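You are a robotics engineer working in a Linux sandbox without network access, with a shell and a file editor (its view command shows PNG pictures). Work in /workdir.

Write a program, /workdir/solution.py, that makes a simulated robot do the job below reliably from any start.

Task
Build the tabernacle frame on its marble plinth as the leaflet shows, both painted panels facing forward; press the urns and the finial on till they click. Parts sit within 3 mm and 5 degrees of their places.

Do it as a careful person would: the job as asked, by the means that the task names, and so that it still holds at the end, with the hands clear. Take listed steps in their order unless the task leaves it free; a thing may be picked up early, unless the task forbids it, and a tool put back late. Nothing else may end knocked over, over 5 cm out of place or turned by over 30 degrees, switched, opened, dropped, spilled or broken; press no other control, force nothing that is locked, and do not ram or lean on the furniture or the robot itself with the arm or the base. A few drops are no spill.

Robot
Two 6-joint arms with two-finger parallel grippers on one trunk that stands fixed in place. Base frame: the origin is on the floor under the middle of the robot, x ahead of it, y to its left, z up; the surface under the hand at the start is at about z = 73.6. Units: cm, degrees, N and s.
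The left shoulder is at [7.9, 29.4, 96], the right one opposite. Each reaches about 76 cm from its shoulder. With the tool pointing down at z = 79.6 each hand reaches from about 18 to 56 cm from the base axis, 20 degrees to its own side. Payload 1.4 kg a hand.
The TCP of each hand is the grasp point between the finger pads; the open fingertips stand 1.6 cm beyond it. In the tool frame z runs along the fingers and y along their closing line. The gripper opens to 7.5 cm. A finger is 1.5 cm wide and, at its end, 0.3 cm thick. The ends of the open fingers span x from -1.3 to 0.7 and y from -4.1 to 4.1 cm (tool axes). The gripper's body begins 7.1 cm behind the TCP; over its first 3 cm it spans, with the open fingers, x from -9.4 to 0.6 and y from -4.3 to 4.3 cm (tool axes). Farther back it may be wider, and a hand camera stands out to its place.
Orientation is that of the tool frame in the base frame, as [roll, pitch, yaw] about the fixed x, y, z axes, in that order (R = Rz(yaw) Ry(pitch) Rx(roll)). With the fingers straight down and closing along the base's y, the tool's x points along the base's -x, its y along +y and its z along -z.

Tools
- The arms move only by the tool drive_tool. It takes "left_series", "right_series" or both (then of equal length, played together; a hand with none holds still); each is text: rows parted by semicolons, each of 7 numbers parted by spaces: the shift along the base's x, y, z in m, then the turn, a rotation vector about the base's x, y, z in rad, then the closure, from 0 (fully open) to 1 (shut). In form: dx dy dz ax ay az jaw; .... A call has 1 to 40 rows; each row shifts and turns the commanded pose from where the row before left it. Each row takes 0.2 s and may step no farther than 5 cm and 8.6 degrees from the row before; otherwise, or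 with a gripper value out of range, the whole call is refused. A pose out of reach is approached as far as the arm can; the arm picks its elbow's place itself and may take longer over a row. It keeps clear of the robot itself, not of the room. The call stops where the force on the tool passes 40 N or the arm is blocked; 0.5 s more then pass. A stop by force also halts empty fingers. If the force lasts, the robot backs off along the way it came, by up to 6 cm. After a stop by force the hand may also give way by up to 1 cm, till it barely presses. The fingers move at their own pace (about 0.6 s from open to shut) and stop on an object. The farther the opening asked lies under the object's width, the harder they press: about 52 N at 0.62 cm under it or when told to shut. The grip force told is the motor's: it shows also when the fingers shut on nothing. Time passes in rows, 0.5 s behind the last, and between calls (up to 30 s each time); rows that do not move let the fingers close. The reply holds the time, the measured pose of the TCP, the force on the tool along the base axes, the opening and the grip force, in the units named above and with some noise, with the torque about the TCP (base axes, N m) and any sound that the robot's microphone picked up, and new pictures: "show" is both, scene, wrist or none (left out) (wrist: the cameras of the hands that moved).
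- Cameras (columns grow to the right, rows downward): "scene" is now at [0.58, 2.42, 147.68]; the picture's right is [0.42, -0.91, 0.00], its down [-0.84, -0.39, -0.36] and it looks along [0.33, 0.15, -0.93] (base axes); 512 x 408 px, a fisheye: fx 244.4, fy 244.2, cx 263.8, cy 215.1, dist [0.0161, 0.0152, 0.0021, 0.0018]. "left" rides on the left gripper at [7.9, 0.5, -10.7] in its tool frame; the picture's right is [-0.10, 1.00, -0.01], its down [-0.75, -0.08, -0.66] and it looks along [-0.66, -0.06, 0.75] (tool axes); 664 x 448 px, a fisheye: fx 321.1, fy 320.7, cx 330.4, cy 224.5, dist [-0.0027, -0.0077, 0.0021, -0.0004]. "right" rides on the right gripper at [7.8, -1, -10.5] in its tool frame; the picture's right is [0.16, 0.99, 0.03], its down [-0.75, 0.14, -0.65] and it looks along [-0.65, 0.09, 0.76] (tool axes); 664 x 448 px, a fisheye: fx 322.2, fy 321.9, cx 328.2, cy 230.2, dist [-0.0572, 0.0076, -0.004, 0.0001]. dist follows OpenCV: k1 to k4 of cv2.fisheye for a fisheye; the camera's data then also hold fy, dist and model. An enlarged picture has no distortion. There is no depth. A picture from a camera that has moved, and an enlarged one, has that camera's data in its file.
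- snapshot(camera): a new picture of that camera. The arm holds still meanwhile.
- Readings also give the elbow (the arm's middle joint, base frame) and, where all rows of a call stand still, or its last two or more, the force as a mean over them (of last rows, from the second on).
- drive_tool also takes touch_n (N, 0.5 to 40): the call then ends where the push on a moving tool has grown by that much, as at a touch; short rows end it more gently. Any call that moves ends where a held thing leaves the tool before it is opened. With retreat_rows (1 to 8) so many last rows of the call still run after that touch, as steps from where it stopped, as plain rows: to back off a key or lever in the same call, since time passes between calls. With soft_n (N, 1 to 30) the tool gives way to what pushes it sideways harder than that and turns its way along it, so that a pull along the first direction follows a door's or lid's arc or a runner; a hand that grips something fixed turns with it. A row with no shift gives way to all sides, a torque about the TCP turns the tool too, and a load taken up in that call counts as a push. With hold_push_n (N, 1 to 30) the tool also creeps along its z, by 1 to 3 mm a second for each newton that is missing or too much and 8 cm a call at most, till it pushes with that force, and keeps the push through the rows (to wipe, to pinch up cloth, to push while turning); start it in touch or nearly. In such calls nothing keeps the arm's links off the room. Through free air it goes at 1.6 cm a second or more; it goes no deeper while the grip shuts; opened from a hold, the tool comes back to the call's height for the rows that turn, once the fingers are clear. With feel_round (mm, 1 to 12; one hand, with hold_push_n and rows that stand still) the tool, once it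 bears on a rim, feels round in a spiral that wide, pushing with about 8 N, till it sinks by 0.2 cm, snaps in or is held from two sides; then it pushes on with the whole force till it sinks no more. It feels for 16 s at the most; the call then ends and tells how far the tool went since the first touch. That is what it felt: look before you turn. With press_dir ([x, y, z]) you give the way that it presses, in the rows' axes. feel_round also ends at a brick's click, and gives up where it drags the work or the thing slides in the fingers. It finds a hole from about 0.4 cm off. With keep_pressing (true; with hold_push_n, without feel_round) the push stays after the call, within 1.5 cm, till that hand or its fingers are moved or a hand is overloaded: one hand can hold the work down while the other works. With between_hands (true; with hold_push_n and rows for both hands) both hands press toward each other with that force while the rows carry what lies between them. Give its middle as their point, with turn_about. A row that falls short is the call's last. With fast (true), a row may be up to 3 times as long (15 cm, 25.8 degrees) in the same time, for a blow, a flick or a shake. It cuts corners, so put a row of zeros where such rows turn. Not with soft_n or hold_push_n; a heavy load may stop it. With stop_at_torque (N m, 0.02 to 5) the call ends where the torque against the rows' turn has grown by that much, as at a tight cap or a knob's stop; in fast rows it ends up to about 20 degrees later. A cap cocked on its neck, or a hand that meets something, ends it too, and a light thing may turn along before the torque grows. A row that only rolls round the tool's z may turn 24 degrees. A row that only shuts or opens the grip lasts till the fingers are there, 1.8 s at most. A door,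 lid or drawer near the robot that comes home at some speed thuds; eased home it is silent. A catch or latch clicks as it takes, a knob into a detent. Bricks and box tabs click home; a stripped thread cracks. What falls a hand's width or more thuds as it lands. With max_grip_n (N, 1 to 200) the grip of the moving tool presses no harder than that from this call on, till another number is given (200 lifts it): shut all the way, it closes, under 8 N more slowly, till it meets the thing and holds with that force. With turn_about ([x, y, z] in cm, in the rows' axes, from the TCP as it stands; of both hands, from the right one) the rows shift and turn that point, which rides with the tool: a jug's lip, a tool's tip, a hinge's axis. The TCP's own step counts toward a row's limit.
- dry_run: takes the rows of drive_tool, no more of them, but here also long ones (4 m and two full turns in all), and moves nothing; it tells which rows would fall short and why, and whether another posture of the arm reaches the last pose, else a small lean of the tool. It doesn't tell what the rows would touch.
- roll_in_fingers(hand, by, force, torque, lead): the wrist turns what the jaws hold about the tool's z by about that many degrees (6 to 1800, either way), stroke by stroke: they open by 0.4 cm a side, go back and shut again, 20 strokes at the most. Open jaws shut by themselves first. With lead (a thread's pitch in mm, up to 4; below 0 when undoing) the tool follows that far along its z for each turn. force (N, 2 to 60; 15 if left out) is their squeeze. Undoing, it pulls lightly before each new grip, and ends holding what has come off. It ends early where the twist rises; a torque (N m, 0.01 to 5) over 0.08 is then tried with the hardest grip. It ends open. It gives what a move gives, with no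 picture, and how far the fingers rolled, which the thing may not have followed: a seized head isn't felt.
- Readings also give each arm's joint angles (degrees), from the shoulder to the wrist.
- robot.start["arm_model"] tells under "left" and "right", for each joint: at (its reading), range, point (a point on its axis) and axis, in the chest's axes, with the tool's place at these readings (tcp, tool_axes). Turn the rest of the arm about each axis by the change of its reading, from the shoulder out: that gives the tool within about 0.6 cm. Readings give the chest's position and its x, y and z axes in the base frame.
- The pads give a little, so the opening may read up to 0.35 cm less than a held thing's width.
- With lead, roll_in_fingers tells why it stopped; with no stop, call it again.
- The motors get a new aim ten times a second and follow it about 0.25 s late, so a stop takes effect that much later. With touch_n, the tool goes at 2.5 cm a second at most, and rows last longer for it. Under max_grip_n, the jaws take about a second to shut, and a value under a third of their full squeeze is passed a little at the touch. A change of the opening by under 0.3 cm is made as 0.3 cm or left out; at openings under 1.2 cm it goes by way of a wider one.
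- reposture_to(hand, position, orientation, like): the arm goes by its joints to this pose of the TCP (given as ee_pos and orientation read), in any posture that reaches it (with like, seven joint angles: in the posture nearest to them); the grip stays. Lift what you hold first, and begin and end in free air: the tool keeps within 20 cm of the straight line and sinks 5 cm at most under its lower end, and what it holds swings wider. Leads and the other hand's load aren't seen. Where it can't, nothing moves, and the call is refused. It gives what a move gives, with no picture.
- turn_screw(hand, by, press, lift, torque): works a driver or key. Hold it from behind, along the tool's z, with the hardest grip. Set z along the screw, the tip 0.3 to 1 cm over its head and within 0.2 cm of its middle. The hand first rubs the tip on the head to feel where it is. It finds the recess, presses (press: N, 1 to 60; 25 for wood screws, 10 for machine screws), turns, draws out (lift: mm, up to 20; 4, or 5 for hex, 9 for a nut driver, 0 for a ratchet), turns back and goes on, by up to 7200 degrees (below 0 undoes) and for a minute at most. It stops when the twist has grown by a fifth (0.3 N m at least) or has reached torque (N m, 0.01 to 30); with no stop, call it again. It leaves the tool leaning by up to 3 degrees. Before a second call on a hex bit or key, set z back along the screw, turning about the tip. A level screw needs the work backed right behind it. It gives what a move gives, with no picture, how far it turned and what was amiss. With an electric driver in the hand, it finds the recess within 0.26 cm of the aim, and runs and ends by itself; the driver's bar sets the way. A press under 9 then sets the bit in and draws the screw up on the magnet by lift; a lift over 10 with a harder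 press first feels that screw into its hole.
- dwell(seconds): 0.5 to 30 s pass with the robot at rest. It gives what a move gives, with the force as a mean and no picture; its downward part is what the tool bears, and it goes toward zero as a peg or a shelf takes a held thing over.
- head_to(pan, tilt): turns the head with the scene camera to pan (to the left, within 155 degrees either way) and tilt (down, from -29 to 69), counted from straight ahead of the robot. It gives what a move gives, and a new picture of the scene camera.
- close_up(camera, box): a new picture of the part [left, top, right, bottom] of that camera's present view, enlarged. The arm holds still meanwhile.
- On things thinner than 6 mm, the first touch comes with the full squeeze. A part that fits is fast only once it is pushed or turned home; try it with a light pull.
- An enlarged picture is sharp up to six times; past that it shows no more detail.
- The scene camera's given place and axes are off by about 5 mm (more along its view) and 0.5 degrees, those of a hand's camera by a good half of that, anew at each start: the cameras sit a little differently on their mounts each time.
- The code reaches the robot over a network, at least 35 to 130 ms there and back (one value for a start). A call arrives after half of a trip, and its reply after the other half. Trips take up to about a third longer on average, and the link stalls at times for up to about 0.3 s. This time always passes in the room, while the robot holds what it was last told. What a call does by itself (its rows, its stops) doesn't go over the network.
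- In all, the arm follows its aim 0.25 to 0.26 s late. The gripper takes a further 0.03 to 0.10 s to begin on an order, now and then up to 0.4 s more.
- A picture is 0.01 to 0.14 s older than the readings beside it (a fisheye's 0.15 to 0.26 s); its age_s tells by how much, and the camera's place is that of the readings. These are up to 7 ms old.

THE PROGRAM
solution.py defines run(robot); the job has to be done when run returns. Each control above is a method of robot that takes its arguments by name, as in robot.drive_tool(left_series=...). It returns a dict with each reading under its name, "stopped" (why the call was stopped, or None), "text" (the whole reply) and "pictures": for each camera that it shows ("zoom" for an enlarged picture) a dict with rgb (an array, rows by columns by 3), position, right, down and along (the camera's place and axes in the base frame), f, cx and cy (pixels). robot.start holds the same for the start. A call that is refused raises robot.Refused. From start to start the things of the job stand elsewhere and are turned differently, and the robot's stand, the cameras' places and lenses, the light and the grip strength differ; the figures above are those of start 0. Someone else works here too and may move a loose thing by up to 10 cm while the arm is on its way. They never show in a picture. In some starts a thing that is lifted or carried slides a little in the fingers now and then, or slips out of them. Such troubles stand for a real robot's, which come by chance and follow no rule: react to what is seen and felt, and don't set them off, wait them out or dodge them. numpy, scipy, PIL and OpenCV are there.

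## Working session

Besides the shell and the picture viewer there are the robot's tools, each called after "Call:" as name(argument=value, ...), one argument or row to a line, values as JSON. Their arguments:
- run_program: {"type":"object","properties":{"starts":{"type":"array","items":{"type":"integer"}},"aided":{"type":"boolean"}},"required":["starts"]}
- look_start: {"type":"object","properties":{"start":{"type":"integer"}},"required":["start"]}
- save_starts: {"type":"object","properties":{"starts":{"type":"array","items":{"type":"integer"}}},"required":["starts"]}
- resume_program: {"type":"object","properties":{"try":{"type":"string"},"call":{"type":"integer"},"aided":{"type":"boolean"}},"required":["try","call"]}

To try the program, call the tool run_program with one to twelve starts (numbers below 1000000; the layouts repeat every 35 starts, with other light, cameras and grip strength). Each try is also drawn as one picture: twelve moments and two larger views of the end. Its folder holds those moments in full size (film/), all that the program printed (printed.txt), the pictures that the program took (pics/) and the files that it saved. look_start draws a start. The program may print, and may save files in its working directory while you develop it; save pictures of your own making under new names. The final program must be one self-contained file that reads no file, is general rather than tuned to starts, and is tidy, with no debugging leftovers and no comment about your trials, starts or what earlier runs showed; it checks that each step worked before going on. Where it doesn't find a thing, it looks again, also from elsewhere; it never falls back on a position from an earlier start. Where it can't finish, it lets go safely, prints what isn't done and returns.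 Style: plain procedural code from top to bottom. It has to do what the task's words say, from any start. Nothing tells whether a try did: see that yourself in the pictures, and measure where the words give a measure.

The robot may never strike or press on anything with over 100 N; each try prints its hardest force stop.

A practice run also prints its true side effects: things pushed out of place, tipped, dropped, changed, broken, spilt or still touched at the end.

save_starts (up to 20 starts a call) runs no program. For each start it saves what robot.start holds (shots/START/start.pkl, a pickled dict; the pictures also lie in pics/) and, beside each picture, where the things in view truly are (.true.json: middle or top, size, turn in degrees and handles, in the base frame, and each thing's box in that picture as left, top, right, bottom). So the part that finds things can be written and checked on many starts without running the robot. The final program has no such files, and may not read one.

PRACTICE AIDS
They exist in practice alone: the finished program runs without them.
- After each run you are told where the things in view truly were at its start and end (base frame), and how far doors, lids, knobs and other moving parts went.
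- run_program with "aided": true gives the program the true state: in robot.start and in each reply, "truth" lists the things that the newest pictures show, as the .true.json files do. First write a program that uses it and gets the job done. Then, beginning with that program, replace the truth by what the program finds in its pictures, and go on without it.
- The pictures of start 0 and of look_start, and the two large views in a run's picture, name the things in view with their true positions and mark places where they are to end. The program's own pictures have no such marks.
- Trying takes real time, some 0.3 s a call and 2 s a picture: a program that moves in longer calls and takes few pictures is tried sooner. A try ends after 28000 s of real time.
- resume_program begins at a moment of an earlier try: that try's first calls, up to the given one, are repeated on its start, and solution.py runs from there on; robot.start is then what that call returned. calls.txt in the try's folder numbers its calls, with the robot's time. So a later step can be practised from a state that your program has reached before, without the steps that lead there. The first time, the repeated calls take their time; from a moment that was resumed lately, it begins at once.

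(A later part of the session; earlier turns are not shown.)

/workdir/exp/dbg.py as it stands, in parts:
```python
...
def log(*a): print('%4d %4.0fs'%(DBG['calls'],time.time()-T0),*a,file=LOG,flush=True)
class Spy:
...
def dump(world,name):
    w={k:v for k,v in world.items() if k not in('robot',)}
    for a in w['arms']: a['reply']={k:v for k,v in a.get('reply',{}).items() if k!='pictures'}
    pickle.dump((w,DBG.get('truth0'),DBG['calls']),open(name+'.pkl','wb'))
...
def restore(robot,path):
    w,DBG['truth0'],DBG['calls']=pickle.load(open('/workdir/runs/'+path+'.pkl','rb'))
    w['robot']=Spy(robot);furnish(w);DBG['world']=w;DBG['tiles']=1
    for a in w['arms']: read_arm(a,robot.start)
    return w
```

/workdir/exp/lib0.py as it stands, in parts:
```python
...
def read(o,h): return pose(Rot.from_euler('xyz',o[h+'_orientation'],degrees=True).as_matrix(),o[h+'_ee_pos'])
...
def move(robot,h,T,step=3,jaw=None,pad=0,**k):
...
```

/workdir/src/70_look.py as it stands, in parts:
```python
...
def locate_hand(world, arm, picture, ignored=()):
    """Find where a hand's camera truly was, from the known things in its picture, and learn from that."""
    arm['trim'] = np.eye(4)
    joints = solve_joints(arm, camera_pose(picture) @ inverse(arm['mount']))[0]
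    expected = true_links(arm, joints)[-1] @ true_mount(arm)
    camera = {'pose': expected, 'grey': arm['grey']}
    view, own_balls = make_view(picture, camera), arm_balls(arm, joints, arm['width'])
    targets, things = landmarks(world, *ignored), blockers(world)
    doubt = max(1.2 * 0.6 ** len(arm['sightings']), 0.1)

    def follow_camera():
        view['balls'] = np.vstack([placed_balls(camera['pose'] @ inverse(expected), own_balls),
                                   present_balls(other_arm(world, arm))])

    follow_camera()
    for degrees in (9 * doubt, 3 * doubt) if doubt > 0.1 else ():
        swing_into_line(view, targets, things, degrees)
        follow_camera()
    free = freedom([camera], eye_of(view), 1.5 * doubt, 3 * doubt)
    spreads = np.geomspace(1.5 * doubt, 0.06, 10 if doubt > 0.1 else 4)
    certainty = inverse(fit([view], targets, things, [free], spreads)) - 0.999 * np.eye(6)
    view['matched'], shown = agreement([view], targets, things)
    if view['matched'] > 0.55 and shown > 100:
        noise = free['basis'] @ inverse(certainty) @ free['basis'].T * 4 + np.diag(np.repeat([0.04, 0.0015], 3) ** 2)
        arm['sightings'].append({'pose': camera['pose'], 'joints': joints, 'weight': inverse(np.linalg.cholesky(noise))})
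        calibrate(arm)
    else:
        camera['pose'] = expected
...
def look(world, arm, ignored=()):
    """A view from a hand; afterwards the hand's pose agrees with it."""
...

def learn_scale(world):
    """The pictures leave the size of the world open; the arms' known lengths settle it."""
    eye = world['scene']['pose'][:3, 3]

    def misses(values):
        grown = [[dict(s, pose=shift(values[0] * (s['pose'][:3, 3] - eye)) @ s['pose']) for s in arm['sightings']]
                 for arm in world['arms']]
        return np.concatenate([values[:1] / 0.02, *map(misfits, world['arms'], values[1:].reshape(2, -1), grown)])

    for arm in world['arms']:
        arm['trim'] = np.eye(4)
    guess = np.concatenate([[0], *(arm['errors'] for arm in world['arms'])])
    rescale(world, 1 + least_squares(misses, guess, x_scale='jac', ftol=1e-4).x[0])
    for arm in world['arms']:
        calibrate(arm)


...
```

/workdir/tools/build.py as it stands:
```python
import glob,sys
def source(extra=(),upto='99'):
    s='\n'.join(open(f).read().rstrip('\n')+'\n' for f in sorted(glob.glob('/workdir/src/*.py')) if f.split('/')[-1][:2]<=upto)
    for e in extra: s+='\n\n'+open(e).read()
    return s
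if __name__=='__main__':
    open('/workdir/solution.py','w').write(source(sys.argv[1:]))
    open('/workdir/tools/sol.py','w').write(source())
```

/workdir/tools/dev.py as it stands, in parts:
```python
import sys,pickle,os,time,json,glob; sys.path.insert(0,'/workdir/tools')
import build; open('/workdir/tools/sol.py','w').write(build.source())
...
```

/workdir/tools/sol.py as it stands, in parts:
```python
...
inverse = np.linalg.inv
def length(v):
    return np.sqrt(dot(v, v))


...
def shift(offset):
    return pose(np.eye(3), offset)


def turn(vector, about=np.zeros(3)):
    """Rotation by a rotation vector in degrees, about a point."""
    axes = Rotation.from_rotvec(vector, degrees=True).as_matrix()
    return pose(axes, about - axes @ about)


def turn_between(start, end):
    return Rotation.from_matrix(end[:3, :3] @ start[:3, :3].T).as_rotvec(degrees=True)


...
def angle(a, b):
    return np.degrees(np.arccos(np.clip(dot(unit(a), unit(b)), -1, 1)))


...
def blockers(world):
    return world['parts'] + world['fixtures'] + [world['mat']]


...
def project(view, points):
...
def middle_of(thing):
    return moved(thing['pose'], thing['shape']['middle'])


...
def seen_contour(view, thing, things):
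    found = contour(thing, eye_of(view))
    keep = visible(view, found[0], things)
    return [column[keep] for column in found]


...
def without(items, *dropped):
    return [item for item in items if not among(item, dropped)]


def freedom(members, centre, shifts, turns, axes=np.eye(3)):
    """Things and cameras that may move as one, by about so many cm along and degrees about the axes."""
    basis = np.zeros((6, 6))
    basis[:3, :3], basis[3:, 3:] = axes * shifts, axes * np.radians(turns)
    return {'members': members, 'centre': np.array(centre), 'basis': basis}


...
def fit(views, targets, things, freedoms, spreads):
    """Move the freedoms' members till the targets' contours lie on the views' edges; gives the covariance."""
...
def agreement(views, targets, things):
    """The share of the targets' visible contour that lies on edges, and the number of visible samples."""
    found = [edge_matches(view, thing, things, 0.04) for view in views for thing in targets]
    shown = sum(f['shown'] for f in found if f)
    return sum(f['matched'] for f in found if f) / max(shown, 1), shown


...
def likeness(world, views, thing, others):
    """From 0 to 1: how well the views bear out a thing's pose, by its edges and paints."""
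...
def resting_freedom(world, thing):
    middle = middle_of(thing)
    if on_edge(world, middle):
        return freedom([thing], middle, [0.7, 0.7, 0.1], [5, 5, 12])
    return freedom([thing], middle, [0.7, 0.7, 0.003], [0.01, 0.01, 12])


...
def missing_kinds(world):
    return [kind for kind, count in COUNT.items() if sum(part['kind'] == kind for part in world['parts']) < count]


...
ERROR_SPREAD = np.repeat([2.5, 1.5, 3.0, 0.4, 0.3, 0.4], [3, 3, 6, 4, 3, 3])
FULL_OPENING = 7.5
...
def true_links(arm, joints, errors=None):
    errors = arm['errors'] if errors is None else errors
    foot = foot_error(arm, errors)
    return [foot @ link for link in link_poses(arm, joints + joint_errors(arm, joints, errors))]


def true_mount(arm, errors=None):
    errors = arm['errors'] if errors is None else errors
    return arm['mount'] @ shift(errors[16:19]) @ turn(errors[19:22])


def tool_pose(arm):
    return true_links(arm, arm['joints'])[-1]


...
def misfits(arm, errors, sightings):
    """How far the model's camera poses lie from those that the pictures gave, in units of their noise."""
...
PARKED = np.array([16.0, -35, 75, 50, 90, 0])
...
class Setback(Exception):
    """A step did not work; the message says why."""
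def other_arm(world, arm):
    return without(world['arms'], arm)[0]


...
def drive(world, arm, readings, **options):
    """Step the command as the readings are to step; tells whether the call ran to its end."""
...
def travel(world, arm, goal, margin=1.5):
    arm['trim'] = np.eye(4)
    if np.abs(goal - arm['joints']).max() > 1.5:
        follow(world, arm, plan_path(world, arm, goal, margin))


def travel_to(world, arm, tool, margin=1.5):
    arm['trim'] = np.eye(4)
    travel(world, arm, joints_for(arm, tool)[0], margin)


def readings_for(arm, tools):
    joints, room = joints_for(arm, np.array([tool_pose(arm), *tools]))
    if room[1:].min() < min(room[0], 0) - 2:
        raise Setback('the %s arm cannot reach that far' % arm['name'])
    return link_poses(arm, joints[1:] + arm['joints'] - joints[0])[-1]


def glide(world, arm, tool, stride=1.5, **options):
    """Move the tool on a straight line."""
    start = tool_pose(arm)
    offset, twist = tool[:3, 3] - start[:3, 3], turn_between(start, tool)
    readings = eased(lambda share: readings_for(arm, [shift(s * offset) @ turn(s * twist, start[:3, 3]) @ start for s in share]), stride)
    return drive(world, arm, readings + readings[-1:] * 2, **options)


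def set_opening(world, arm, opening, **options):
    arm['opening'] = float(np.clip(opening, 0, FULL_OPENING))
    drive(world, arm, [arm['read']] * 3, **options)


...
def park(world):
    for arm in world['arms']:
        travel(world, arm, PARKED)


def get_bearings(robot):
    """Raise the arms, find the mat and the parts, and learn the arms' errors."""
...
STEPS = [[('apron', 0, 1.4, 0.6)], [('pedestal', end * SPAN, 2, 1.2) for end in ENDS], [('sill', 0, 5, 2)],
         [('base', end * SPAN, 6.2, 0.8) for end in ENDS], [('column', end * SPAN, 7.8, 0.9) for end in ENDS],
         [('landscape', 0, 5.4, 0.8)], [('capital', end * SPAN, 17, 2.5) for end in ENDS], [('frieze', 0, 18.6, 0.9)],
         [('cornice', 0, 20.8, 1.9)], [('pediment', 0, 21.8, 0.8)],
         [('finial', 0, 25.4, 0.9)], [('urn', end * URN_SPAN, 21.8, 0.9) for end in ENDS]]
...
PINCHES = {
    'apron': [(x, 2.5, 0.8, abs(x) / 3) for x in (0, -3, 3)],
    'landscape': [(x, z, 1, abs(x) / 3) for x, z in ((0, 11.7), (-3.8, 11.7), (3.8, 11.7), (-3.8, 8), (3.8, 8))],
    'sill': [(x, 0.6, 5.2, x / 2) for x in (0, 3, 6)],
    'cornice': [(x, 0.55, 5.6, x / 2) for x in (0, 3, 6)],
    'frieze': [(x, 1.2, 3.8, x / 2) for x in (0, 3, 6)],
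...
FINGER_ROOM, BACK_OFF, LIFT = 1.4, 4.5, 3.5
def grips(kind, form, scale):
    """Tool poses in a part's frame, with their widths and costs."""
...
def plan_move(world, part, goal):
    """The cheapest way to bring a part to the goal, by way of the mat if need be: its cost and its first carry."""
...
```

View /workdir/v/a.png

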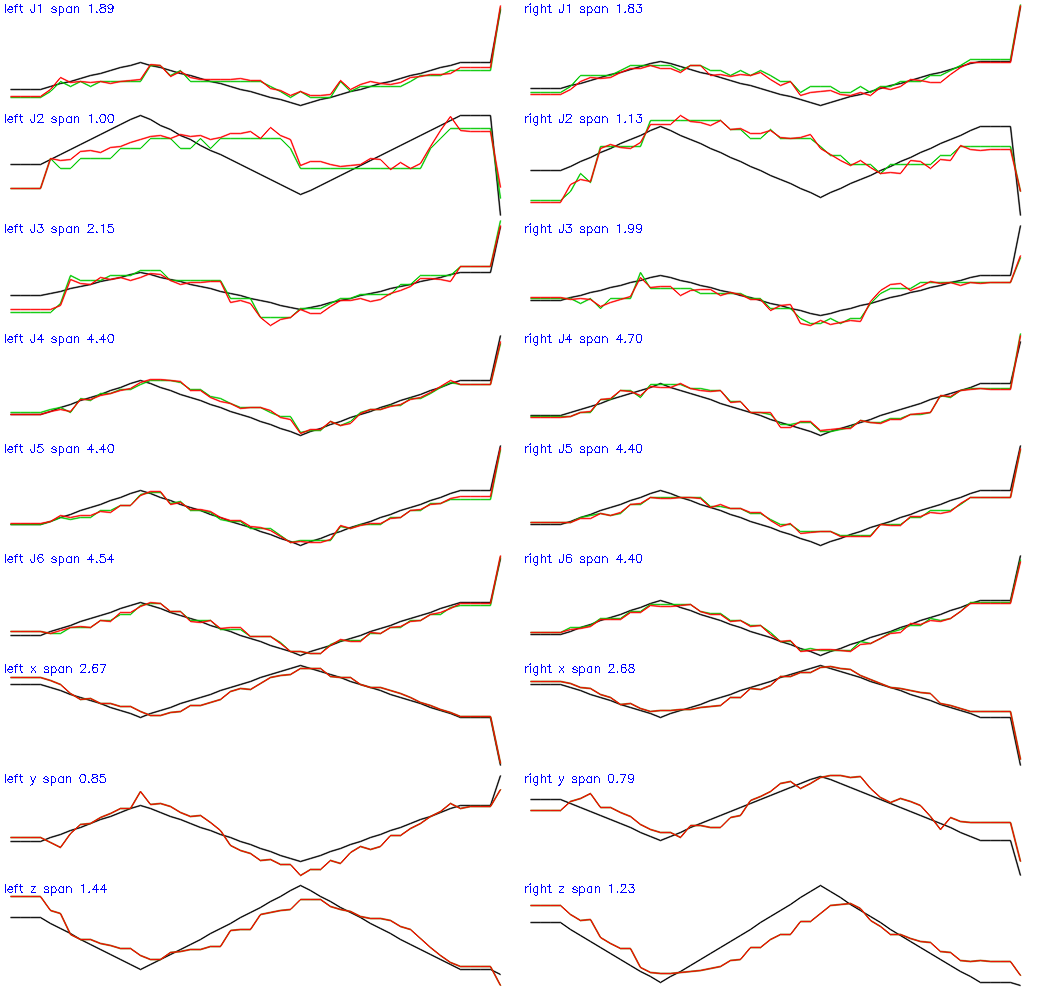

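```bash
cd /workdir
python - <<'E'
import re
p='/workdir/src/70_look.py';s=open(p).read()
s=s.replace("doubt = max(1.2 * 0.6 ** len(arm['sightings']), 0.1)","doubt = max(1.2 * 0.6 ** len(arm['sightings']), 0.2)")
s=s.replace("for degrees in (9 * doubt, 3 * doubt) if doubt > 0.1 else ():","for degrees in (9 * doubt, 3 * doubt) if doubt > 0.2 else ():")
s=s.replace("spreads = np.geomspace(1.5 * doubt, 0.06, 10 if doubt > 0.1 else 4)","spreads = np.geomspace(1.5 * doubt, 0.05, 10 if doubt > 0.2 else 6)")
s=s.replace("    learn_scale(world)\n    return world","    learn_scale(world)\n    world['grips'] = {kind: grips(kind, world['shapes'][kind], world['scale']) for kind in PINCHES}\n    return world")
open(p,'w').write(s)
E
cat > src/85_skill.py <<'E'

# ---------------------------------------------------------------- picking and placing

CLOSE_FIT = (0.3, 0.2, 0.15, 0.1, 0.06, 0.04)


def steer(world, arm, tool):
    return drive(world, arm, list(readings_for(arm, [tool])) * 2)


def home_in(world, arm, tool, within):
    """Go to a nearby pose, and make up for what the joints' friction leaves."""
    glide(world, arm, tool)
    for _ in range(4):
        if length((tool - tool_pose(arm))[:3, 3]) < within:
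            break
        steer(world, arm, tool)


def see_held(world, arm, view):
    """Find how the part sits in the fingers; tells how well the view bears that out."""
    part, tool = arm['held'], tool_pose(arm)
    free = freedom([part], tool[:3, 3], [0.1, 0.1, 0.1], [1, 4, 1], tool[:3, :3])
    fit([view], [part], blockers(world), [free], CLOSE_FIT)
    part['in_hand'] = inverse(tool) @ part['pose']
    return agreement([view], [part], blockers(world))[0]


def pick_up(world, part, move):
    arm, grip = move['arm'], inverse(part['pose']) @ move['from']
    arm['opening'] = min(move['width'] + FINGER_ROOM, FULL_OPENING)
    travel_to(world, arm, move['from'] @ shift(-BACK_OFF * Z))
    view = look(world, arm)
    fit([view], [part], blockers(world), [resting_freedom(world, part)], CLOSE_FIT)
    if likeness(world, [view], part, without(blockers(world), part)) < 0.4:
        raise Setback('the %s is not where it was' % part['kind'])
    home_in(world, arm, part['pose'] @ grip, 0.12)
    set_opening(world, arm, 0)
    if abs(arm['width'] - move['width']) > 0.5:
        raise Setback('the fingers missed the %s' % part['kind'])
    tool = tool_pose(arm)
    in_hand = inverse(tool) @ part['pose']
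    squared = in_hand @ grip
    part['in_hand'] = shift(-squared[1, 3] * Y) @ turn(np.degrees(np.cross(squared[:3, 1], Y))) @ in_hand
    arm['held'] = part
    glide(world, arm, shift(LIFT * Z) @ tool)
    see_held(world, arm, look(world, arm))


def frame_parts(world):
    return [part for part in world['parts'] if part.get('placed')]


def see_seat(world, arm):
    view = look(world, arm)
    frame = frame_parts(world)
    fit([view], frame, blockers(world), [freedom(frame, middle_of(frame[0]), [0.1, 0.1, 0.001], [0.01, 0.01, 0.5])], CLOSE_FIT[2:])
    return see_held(world, arm, view)


def seat_part(world, arm, seat, depth):
    part, plinth = arm['held'], frame_parts(world)[0]

    def above(height):
        return shift(height * Z) @ plinth['pose'] @ seat @ inverse(part['in_hand'])

    def miss():
        return (inverse(plinth['pose'] @ seat) @ part['pose'])[:3, 3]

    travel_to(world, arm, above(depth + 2.5))
    glide(world, arm, above(depth + 1.0))
    see_seat(world, arm)
    for height in [depth + 0.7, depth + 0.4, depth + 0.15, *np.arange(depth - 0.2, 0, -0.4), -0.1, -0.1]:
        steer(world, arm, above(max(height, miss()[2] - 0.4)))
        log('   h%.2f' % height, miss(), turn_between(plinth['pose'] @ seat, part['pose']), arm['force'], (arm['command']-arm['read'])[:3,3])
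        if miss()[2] > height + 0.45:
            break
    m = see_seat(world, arm)
    log('   seen', m, miss(), turn_between(plinth['pose'] @ seat, part['pose']))
    return miss()[2] < 0.25


def let_go(world, arm):
    arm['held'] = None
    set_opening(world, arm, arm['width'] + FINGER_ROOM)
    glide(world, arm, tool_pose(arm) @ shift(-BACK_OFF * Z))
E
cat >> exp/dbg.py <<'E'
def shot(view,things,name):
    im=np.ascontiguousarray(np.clip(view['rgb']-30,0,255).astype(np.uint8)[...,::-1])
    for t in things:
        p,_,w,_=seen_contour(view,t,blockers(DBG['world']))
        for u,k in zip(project(view,p),w): cv2.circle(im,tuple(np.round(u*8).astype(int)),4,(0,255,0) if k>.5 else (255,0,255),-1,cv2.LINE_AA,3)
    cv2.imwrite('o%04d_%s.jpg'%(DBG['calls'],name),im[::-1,::-1] if view['camera'] is not DBG['world']['scene'] else im)
_see_held=see_held
def see_held(world,arm,view):
    p=arm['held'];h=p['in_hand'];m=_see_held(world,arm,view);d=p['in_hand']@inverse(h)
    log('  held',p['kind'],'m%.2f'%m,d[:3,3],turn_between(np.eye(4),d),'w',arm['width']);shot(view,world['parts'],p['kind']);return m
def truth_of(kind):
    return [(t['centre'],t['yaw'],t['tilt'],t['foot_top_z']) for t in DBG['truth'] or [] if kind in t['name']]
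E
cat > exp/e3.py <<'E'
def run(robot):
    w=restore(robot,'011_start1/world');w['grips']={k:grips(k,w['shapes'][k],w['scale']) for k in PINCHES}
    pl=[p for p in w['parts'] if p['kind']=='plinth'][0];pl['placed']=True;w['parts'].sort(key=lambda p:p is not pl)
    if pl['pose'][0,1]<0: pl['pose']=pl['pose']@turn(180*Z)
    for kind,x,z,d in sum(STEPS,[])[:4]:
        for _ in range(3):
            goal=pl['pose']@shift(w['scale']*np.array([x,0,z]))
            cost,mv,p=min([(*plan_move(w,p,goal),p) for p in w['parts'] if p['kind']==kind and not p.get('placed')],key=lambda e:e[0])
            a=mv['arm'];log(kind,cost,a['name'],mv['final'],angle(mv['from'][:3,2],-Z))
            travel(w,other_arm(w,a),PARKED)
            seat=inverse(pl['pose'])@mv['to']@inverse(mv['from'])@p['pose']
            pick_up(w,p,mv)
            dump(w,'w%04d'%DBG['calls'])
            ok=seat_part(w,a,seat,d*w['scale'] if mv['final'] else 0)
            if not ok: return
            let_go(w,a);v=look(w,a);shot(v,w['parts'],'after')
            if mv['final']: p['placed']=True;p['pose']=pl['pose']@seat;break
E
python tools/build.py exp/dbg.py exp/e3.py
```

```text
(no output)
```

Call:
resume_program(
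  try="011_start1",
  call=39,
)

```text
start 1: the program ran to its end; ended at 202 s after 35 calls; force stops 0; side effects: tb die1 is still touched; picture: runs/013_start1/film.png
truly, at the start (base frame, cm): marble plinth middle [38.3, 19.8, 76.8], turned -75.0 degrees; blue pedestal middle [23.5, 10.6, 77.6], turned 59.0 degrees; column base middle [62.6, -2.7, 76.4], turned 4.0 degrees; red column middle [45.6, -9.1, 80.9], turned -72.0 degrees; column capital middle [53.7, -22.0, 76.0], turned 179.0 degrees; blue pedestal middle [39.4, -14.3, 77.6], turned 93.0 degrees; column base middle [32.9, -1.5, 76.4], turned -5.0 degrees; red column middle [48.6, -15.4, 80.9], turned -74.0 degrees; column capital middle [38.2, -23.8, 76.0], turned 138.0 degrees; blue apron panel middle [49.9, 20.1, 76.9], turned 99.0 degrees; gilt sill middle [21.6, 50.0, 75.8], turned 86.0 degrees; landscape panel middle [53.0, -12.4, 81.6], turned -20.0 degrees; blue frieze middle [30.5, 46.7, 77.2], turned 105.0 degrees; gilt cornice middle [37.2, 49.5, 76.1], turned 97.0 degrees; gilt pediment middle [49.9, 52.3, 77.4], turned 69.0 degrees; gilt urn middle [25.6, 3.3, 76.4], turned -54.0 degrees
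truly, at the end (base frame, cm): marble plinth middle [38.3, 19.8, 76.8], turned -75.0 degrees; blue pedestal middle [36.4, 27.1, 82.4], turned -75.0 degrees; column base middle [62.6, -2.7, 76.4], turned 4.0 degrees; red column middle [45.6, -9.1, 80.9], turned -72.0 degrees; column capital middle [53.7, -22.0, 76.0], turned 179.0 degrees; blue pedestal middle [39.4, -14.3, 77.6], turned 93.0 degrees; column base middle [32.9, -1.5, 76.4], turned -5.0 degrees; red column middle [48.6, -15.4, 80.9], turned -74.0 degrees; column capital middle [38.2, -23.8, 76.0], turned 138.0 degrees; blue apron panel middle [38.1, 20.1, 79.2], turned -75.0 degrees; gilt sill middle [21.6, 50.0, 75.8], turned 86.0 degrees; landscape panel middle [53.0, -12.4, 81.6], turned -20.0 degrees; blue frieze middle [30.5, 46.7, 77.2], turned 105.0 degrees; gilt cornice middle [37.2, 49.5, 76.1], turned 97.0 degrees; gilt pediment middle [49.9, 52.3, 77.4], turned 69.0 degrees; gilt urn middle [25.6, 3.3, 76.4], turned -54.0 degrees
```

```bash
cd /workdir && cat runs/013_start1/log.txt; ls runs/013_start1; cat tools/mont.py; python tools/mont.py v/a.png 3 0.8 runs/013_start1/o*.jpg
```

```text
  39    2s apron 7.854646412594747 left True 9.999989090259843
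  41    6s   look left [  2.  41.  85.  53.  78. 100.] m0.97 d0.24 a0.37
  46   11s   look left [  2.  44.  85.  51.  77. 102.] m0.98 d0.11 a0.37
  46   11s   held apron m0.95 [-0.    0.05  0.  ] [ 0.02 -0.03  0.06] w 0.7
  50   22s   look left [ 26.  36.  98.  53.  94. -49.] m0.93 d0.16 a0.43
  50   22s   held apron m0.95 [ 0.  0. -0.] [ 0.01  0.11 -0.03] w 0.7
  51   23s    h1.29 [-0.09 -0.02  1.68] [ 0.24 -0.24 -0.25] [-0.6 -0.5  0.9] [-0.01  0.09 -0.2 ]
  52   23s    h0.99 [-0.15 -0.13  1.14] [ 0.29  0.28 -0.08] [-0.5 -0.8 -0.1] [ 0.15 -0.   -0.06]
  53   24s    h0.74 [0.08 0.11 0.76] [-0.13 -0.03 -0.12] [-0.3  0.1  0.4] [ 0.02  0.04 -0.08]
  54   25s    h0.39 [0.11 0.12 0.56] [-0.28 -0.29  0.15] [-0.4  0.2  1.1] [-0.11  0.11 -0.25]
  55   26s    h-0.10 [0.02 0.08 0.08] [-0.12 -0.14  0.17] [ 1.  -0.8  0.8] [-0.19  0.1  -0.17]
  56   27s    h-0.10 [0.05 0.06 0.07] [-0.12 -0.14  0.17] [0.5 1.1 1.9] [-0.25  0.13 -0.34]
  57   29s   look left [ 25.  38. 100.  50.  94. -49.] m0.94 d0.20 a0.40
  57   29s   held apron m0.99 [ 0. -0. -0.] [ 0.    0.08 -0.02] w 0.7
  57   29s    seen 0.9876923076923078 [ 0.1  -0.02  0.11] [-0.04 -0.22  0.01]
  60   31s   look left [ 26.  35.  95.  58.  94. -48.] m0.90 d0.12 a0.43
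  60   31s pedestal 8.484281162386733 left True 20.000039571124837
  63   36s   look left [ 21.  13. 134.  37.  68.  79.] m0.92 d0.17 a0.25
  69   41s   look left [ 23.  15. 137.  32.  66.  83.] m0.91 d0.03 a0.21
  69   41s   held pedestal m0.99 [0.06 0.04 0.04] [-0.09  0.67  0.11] w 3.61
  72   52s   look left [ 20.  33. 105.  55. 103. -53.] m0.97 d0.13 a0.43
  72   52s   held pedestal m0.97 [ 0.03  0.01 -0.  ] [-0.06 -0.26  0.18] w 3.61
  73   53s    h1.87 [-0.27  0.18  2.78] [ 0.8  -0.17 -0.39] [1.7 0.3 3.4] [ 0.01 -0.08 -0.97]
  74   54s   look left [ 20.  33. 105.  55. 104. -53.] m0.98 d0.18 a0.43
  74   54s   held pedestal m0.99 [ 0.02  0.01 -0.02] [-0.03 -0.15  0.15] w 3.61
  74   54s    seen 0.9948979591836735 [-0.35  0.19  2.8 ] [ 0.75 -0.04 -0.2 ]
calls.txt
film
film.png
log.txt
o0046_apron.jpg
o0050_apron.jpg
o0057_apron.jpg
o0060_after.jpg
o0069_pedestal.jpg
o0072_pedestal.jpg
o0074_pedestal.jpg
pics
printed.txt
solution.py
w0046.pkl
w0069.pkl
import sys
from PIL import Image
# usage: mont.py out cols scale files...
out,cols,sc=sys.argv[1],int(sys.argv[2]),float(sys.argv[3])
import os
ims=[Image.open(f).convert("RGB").rotate(180 if os.environ.get("R") else 0) for f in sys.argv[4:]]
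ims=[i.resize((int(i.width*sc),int(i.height*sc)),Image.LANCZOS) for i in ims]
w=max(i.width for i in ims);h=max(i.height for i in ims)
rows=(len(ims)+cols-1)//cols
M=Image.new('RGB',(w*cols,h*rows))
for k,i in enumerate(ims): M.paste(i,(k%cols*w,k//cols*h))
M.save(out)
```

View /workdir/v/a.png

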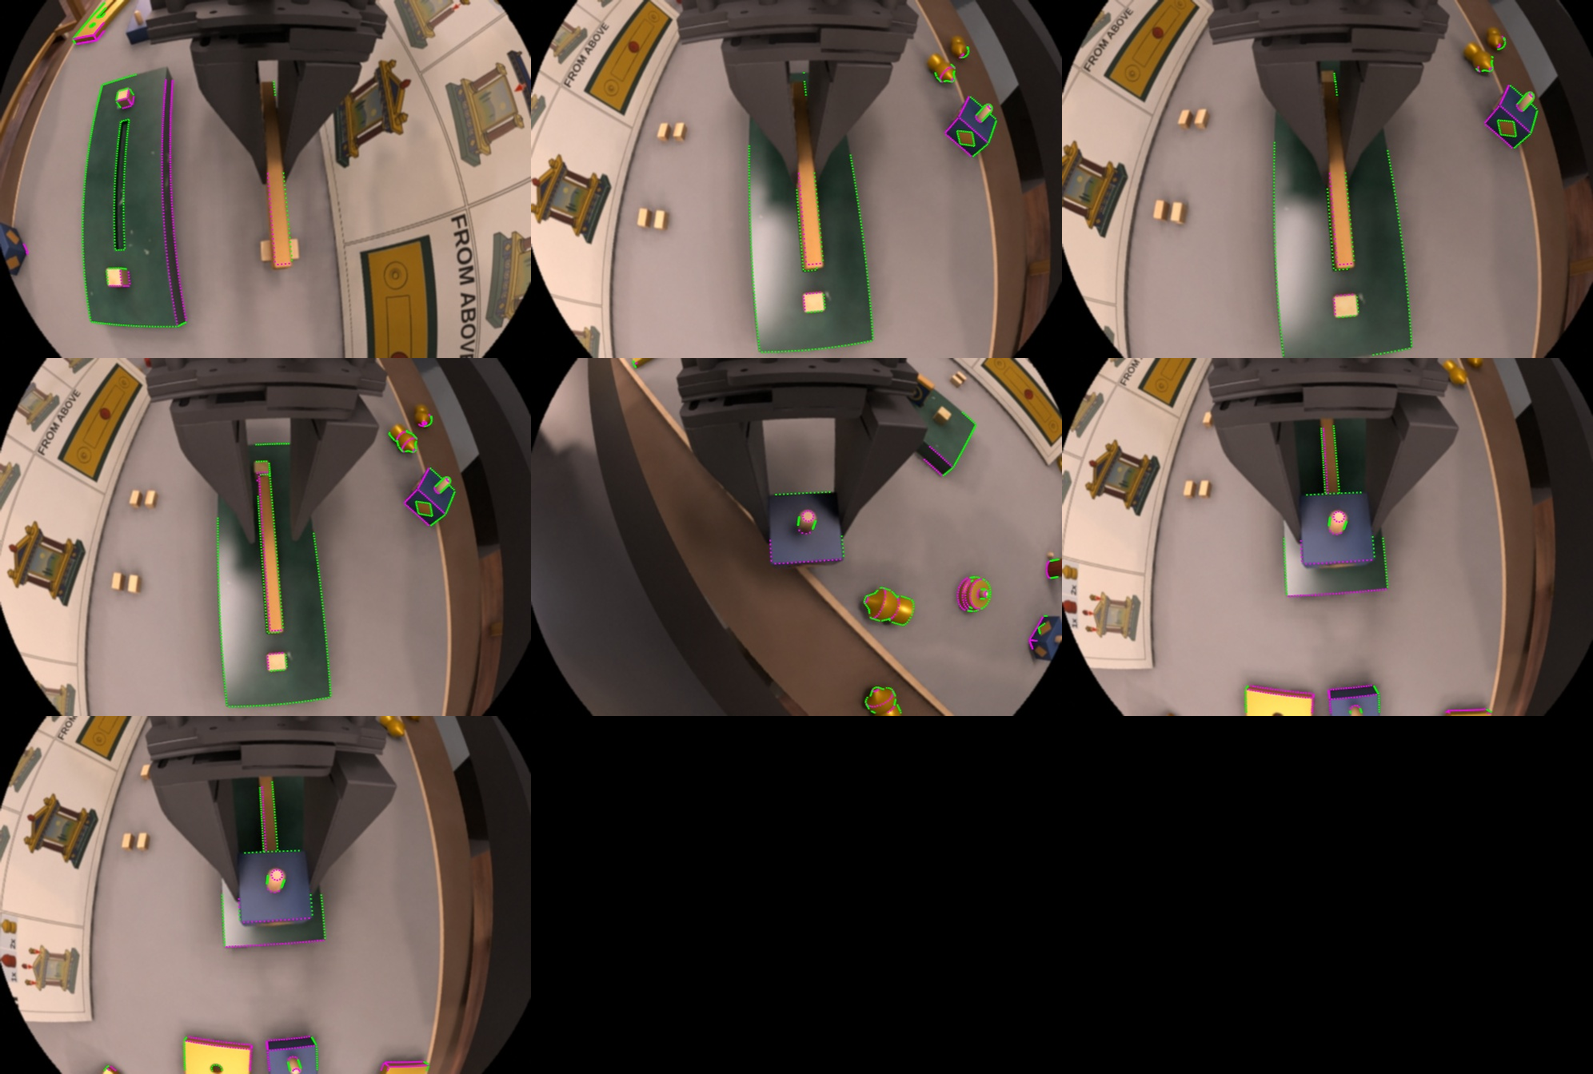

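```bash
cd /workdir && cat > /tmp/t.py <<'E'
import sys;sys.path.insert(0,'/workdir/tools')
from dev import *
w,T,n=pickle.load(open('/workdir/runs/013_start1/w0069.pkl','rb'))
a=w['arms'][0];a['trim']=np.eye(4)
def rep():
  print(a['errors'],(misfits(a,a['errors'],a['sightings'])**2).sum())
  for s in a['sightings']:
    m=true_links(a,s['joints'])[-1]@true_mount(a);d=inverse(m)@s['pose'];C=inverse(s['weight'].T@s['weight'])
    print(s['joints'].round(),(s['pose']-m)[:3,3],turn_between(m,s['pose']),np.sqrt(np.diag(C))*[1,1,1,57,57,57])
rep()
t=time.time();a['errors']=least_squares(lambda e:misfits(a,e,a['sightings']),a['errors'],x_scale=ERROR_SPREAD,ftol=1e-8).x;print(time.time()-t);rep()
E
python /tmp/t.py
```

```text
[-0.97 -0.64  0.21 -0.21 -1.02 -0.11  0.46  0.54  0.16 -1.04  3.12  0.04  0.28  0.17  0.56 -0.66  0.48  0.24 -0.33  0.07  0.23 -0.07] 54.984727181612826
[15. 12. 94. 75. 90. 15.] [0.03 0.05 0.05] [-0.11  0.07  0.05] [0.09 0.07 0.06 0.11 0.16 0.09]
[  7.   4. 129.  39. 124.  -9.] [-0.01  0.06  0.04] [-0.2   0.07 -0.26] [0.09 0.09 0.08 0.14 0.2  0.12]
[-24. -12. 118.  60.  90. -69.] [0.03 0.05 0.05] [-0.13  0.05 -0.16] [0.11 0.09 0.1  0.15 0.2  0.1 ]
[ 53.  23. 101.  26.  90. -70.] [ 0.08  0.08 -0.03] [-0.09  0.13  0.03] [0.09 0.08 0.07 0.17 0.15 0.13]
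[-68.  45.  84.  78.  42. -31.] [ 0.04  0.07 -0.04] [ 0.04 -0.13 -0.25] [0.05 0.07 0.08 0.12 0.15 0.11]
[  2.  -3. 166. -27.  38. -73.] [-0.03  0.01 -0.01] [-0.08 -0.1   0.29] [0.06 0.07 0.06 0.12 0.13 0.11]
[ 73.  -6. 114.  66. 124.  94.] [-0.01  0.   -0.02] [ 0.01 -0.04 -0.02] [0.08 0.11 0.11 0.11 0.16 0.13]
[  2.  41.  85.  53.  78. 100.] [-0.09 -0.14  0.03] [ 0.13 -0.17 -0.14] [0.1  0.12 0.09 0.25 0.3  0.18]
[  2.  44.  85.  51.  77. 102.] [-0.01  0.07 -0.02] [ 0.11 -0.13  0.16] [0.11 0.13 0.13 0.28 0.35 0.22]
[ 26.  36.  98.  53.  94. -49.] [-0.07 -0.05  0.07] [ 0.18 -0.22  0.11] [0.13 0.13 0.11 0.33 0.41 0.17]
[ 25.  38. 100.  50.  94. -49.] [-0.1  -0.11  0.06] [ 0.15 -0.28 -0.01] [0.12 0.12 0.1  0.32 0.41 0.17]
[ 26.  35.  95.  58.  94. -48.] [-0.07 -0.06  0.06] [ 0.21 -0.28  0.14] [0.1  0.13 0.09 0.32 0.28 0.16]
[ 21.  13. 134.  37.  68.  79.] [-0.09 -0.09 -0.02] [ 0.16 -0.1  -0.08] [0.11 0.09 0.1  0.25 0.31 0.11]
[ 23.  15. 137.  32.  66.  83.] [ 0.01 -0.03  0.01] [0.17 0.01 0.06] [0.16 0.13 0.16 0.37 0.47 0.15]
0.04920005798339844
[-0.97 -0.64  0.21 -0.21 -1.02 -0.11  0.46  0.54  0.16 -1.04  3.12  0.04  0.28  0.17  0.56 -0.66  0.48  0.24 -0.33  0.07  0.23 -0.07] 54.98463033112582
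[15. 12. 94. 75. 90. 15.] [0.03 0.05 0.05] [-0.11  0.07  0.05] [0.09 0.07 0.06 0.11 0.16 0.09]
[  7.   4. 129.  39. 124.  -9.] [-0.01  0.06  0.04] [-0.2   0.07 -0.26] [0.09 0.09 0.08 0.14 0.2  0.12]
[-24. -12. 118.  60.  90. -69.] [0.03 0.05 0.05] [-0.13  0.05 -0.16] [0.11 0.09 0.1  0.15 0.2  0.1 ]
[ 53.  23. 101.  26.  90. -70.] [ 0.08  0.08 -0.03] [-0.09  0.13  0.03] [0.09 0.08 0.07 0.17 0.15 0.13]
[-68.  45.  84.  78.  42. -31.] [ 0.04  0.07 -0.04] [ 0.04 -0.13 -0.25] [0.05 0.07 0.08 0.12 0.15 0.11]
[  2.  -3. 166. -27.  38. -73.] [-0.03  0.01 -0.01] [-0.08 -0.1   0.29] [0.06 0.07 0.06 0.12 0.13 0.11]
[ 73.  -6. 114.  66. 124.  94.] [-0.01  0.   -0.02] [ 0.01 -0.04 -0.02] [0.08 0.11 0.11 0.11 0.16 0.13]
[  2.  41.  85.  53.  78. 100.] [-0.09 -0.14  0.03] [ 0.13 -0.17 -0.15] [0.1  0.12 0.09 0.25 0.3  0.18]
[  2.  44.  85.  51.  77. 102.] [-0.01  0.07 -0.02] [ 0.11 -0.13  0.16] [0.11 0.13 0.13 0.28 0.35 0.22]
[ 26.  36.  98.  53.  94. -49.] [-0.07 -0.05  0.07] [ 0.18 -0.22  0.11] [0.13 0.13 0.11 0.33 0.41 0.17]
[ 25.  38. 100.  50.  94. -49.] [-0.1  -0.11  0.06] [ 0.15 -0.28 -0.01] [0.12 0.12 0.1  0.32 0.41 0.17]
[ 26.  35.  95.  58.  94. -48.] [-0.07 -0.06  0.06] [ 0.21 -0.28  0.13] [0.1  0.13 0.09 0.32 0.28 0.16]
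[ 21.  13. 134.  37.  68.  79.] [-0.09 -0.09 -0.02] [ 0.16 -0.1  -0.08] [0.11 0.09 0.1  0.25 0.31 0.11]
[ 23.  15. 137.  32.  66.  83.] [ 0.01 -0.03  0.01] [0.17 0.01 0.06] [0.16 0.13 0.16 0.37 0.47 0.15]
```

```bash
cd /workdir && ls runs/013_start1/film runs/013_start1/pics | head -50; python -c "
from PIL import Image
i=Image.open('runs/013_start1/film.png');print(i.size)"
```

```text
runs/013_start1/film:
00_132s.png
01_146s.png
02_146s.png
03_162s.png
04_162s.png
05_171s.png
06_171s.png
07_184s.png
08_184s.png
09_199s.png
10_199s.png
11_202s.png

runs/013_start1/pics:
056_left.json
056_left.png
061_left.json
061_left.png
066_left.json
066_left.png
074_left.json
074_left.png
077_left.json
077_left.png
081_left.json
081_left.png
087_left.json
087_left.png
091_left.json
091_left.png
093_left.json
093_left.png
(1280, 1000)
```

View /workdir/runs/013_start1/film.png

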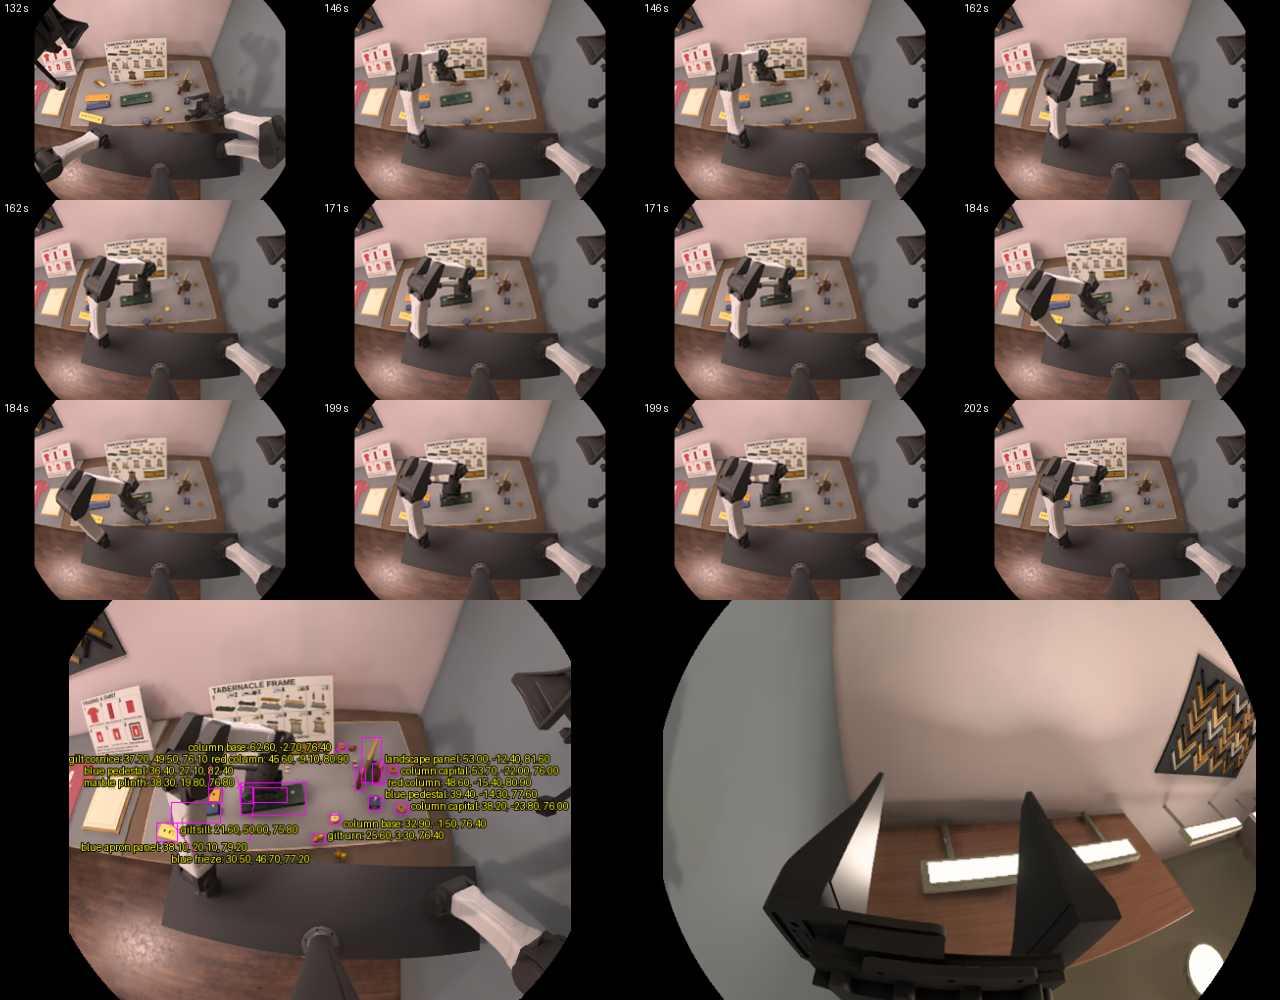

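```bash
cd /workdir/runs/013_start1 && R=1 python ../../tools/mont.py ../../v/a.png 2 1.1 pics/077_left.png pics/081_left.png pics/091_left.png pics/074_left.png; cut -c1-150 calls.txt | sed -n '50,62p'
```

```text
50 164.3 s snapshot
51 165.6 s drive_tool
52 166.6 s drive_tool
53 167.6 s drive_tool
54 168.6 s drive_tool
55 169.6 s drive_tool
56 170.6 s drive_tool
57 170.7 s snapshot
58 172.3 s drive_tool
59 174.5 s drive_tool
60 174.6 s snapshot
61 176.0 s drive_tool
62 183.5 s drive_tool
```

View /workdir/v/a.png

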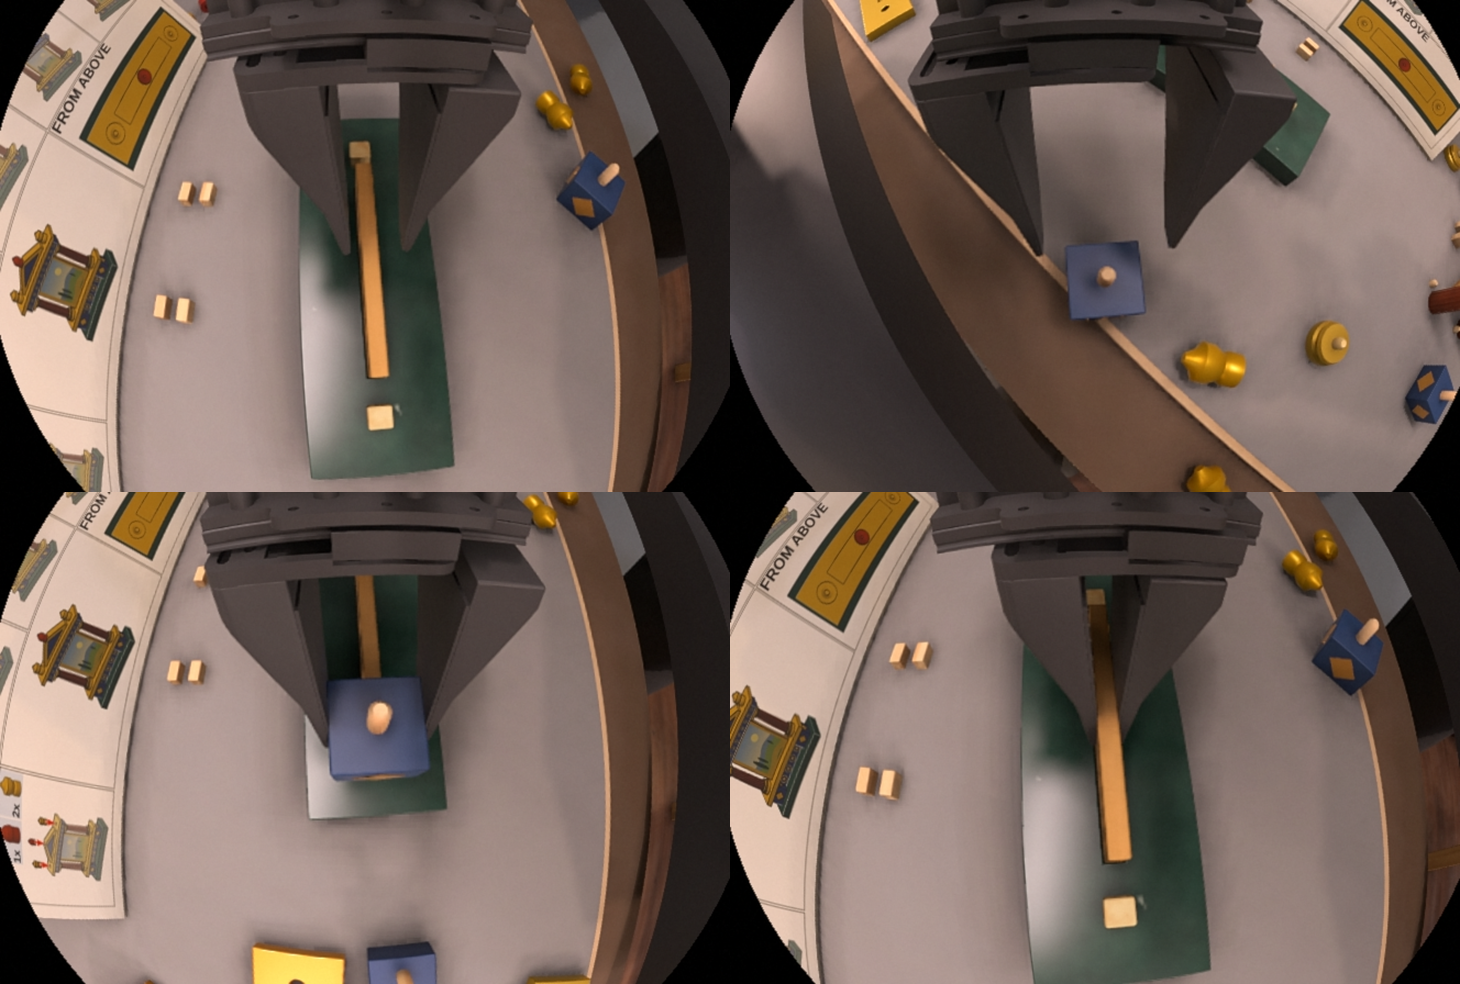

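```bash
cd /workdir && python - <<'E'
p='/workdir/src/85_skill.py';s=open(p).read()
a=s.index("def seat_part");b=s.index("def let_go")
s=s[:a]+'''def lag(arm):
    """How far the command lies under the tool; the push grows with it."""
    return arm['read'][2, 3] - arm['command'][2, 3]


def lower_onto(world, arm, goal, depth):
    """Let the held part down to its goal, which it enters so far above; on the rim it feels around."""
    part, stuck = arm['held'], 0
    for _ in range(45):
        miss = (part['pose'] - goal)[:3, 3]
        over_rim = miss[2] - depth
        log('   ', stuck, miss, turn_between(goal, part['pose']), arm['force'], (arm['command']-arm['read'])[:3,3])
        if miss[2] < 0.3 and lag(arm) > 0.55 or miss[2] < -0.3:
            return True
        stuck += lag(arm) > 0.7
        search = 0.06 * np.sqrt(stuck) * turn(50 * stuck * Z)[:3, 0]
        sideways = (search - miss) * [1, 1, 0]
        if over_rim < -0.4:
            sideways, sink = 0 * Z, min(miss[2] + 0.3, 0.6)
        else:
            sink = 0.35 if length(sideways) < 0.08 or over_rim < 0.1 else np.clip(over_rim - 0.3, 0.06, 0.35)
        step = 0.6 * sideways - min(sink, 1.0 - lag(arm)) * Z
        steer(world, arm, shift(step) @ turn(0.5 * turn_between(part['pose'], goal), part['pose'][:3, 3]) @ tool_pose(arm))
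    return False


def seat_part(world, arm, seat, depth):
    part, plinth = arm['held'], frame_parts(world)[0]
    outward = plinth['pose'][:3, 0] * np.sign(seat[0, 3]) * 0.7 * (part['kind'] == 'pedestal')

    def tool_at(offset):
        return shift(offset) @ plinth['pose'] @ seat @ inverse(part['in_hand'])

    travel_to(world, arm, tool_at((depth + 2.8) * Z + outward))
    see_seat(world, arm)
    glide(world, arm, tool_at((depth + 1.0) * Z + outward))
    see_seat(world, arm)
    done = lower_onto(world, arm, plinth['pose'] @ seat, depth)
    see_seat(world, arm)
    log('   seen', (part['pose'] - plinth['pose'] @ seat)[:3, 3], turn_between(plinth['pose'] @ seat, part['pose']))
    return done


'''+s[b:]
open(p,'w').write(s)
E
cat > exp/e3.py <<'E'
RESUME=None
def run(robot):
    if RESUME: w=restore(robot,RESUME)
    else:
        w=get_bearings(Spy(robot));log(missing_kinds(w))
        pl=[p for p in w['parts'] if p['kind']=='plinth'][0];pl['placed']=True;w['parts'].sort(key=lambda p:p is not pl)
        if pl['pose'][0,1]<0: pl['pose']=pl['pose']@turn(180*Z)
    pl=w['parts'][0]
    for kind,x,z,d in sum(STEPS,[])[len(frame_parts(w))-1:]:
        for _ in range(3):
            dump(w,'w%04d'%DBG['calls'])
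            goal=pl['pose']@shift(w['scale']*np.array([x,0,z]))
            cost,mv,p=min([(*plan_move(w,p,goal),p) for p in w['parts'] if p['kind']==kind and not p.get('placed')],key=lambda e:e[0])
            a=mv['arm'];log('==',kind,cost,a['name'],mv['final'],angle(mv['from'][:3,2],-Z),angle(mv['to'][:3,2],-Z))
            if np.abs(other_arm(w,a)['joints']-PARKED).max()>5: travel(w,other_arm(w,a),PARKED)
            seat=inverse(pl['pose'])@mv['to']@inverse(mv['from'])@p['pose']
            pick_up(w,p,mv)
            ok=seat_part(w,a,seat,d*w['scale'] if mv['final'] else 0)
            if not ok: return
            let_go(w,a);v=look(w,a);shot(v,w['parts'],'after')
            if mv['final']: p['placed']=True;p['pose']=pl['pose']@seat;break
    park(w)
E
python tools/build.py exp/dbg.py exp/e3.py
```

```text
(no output)
```

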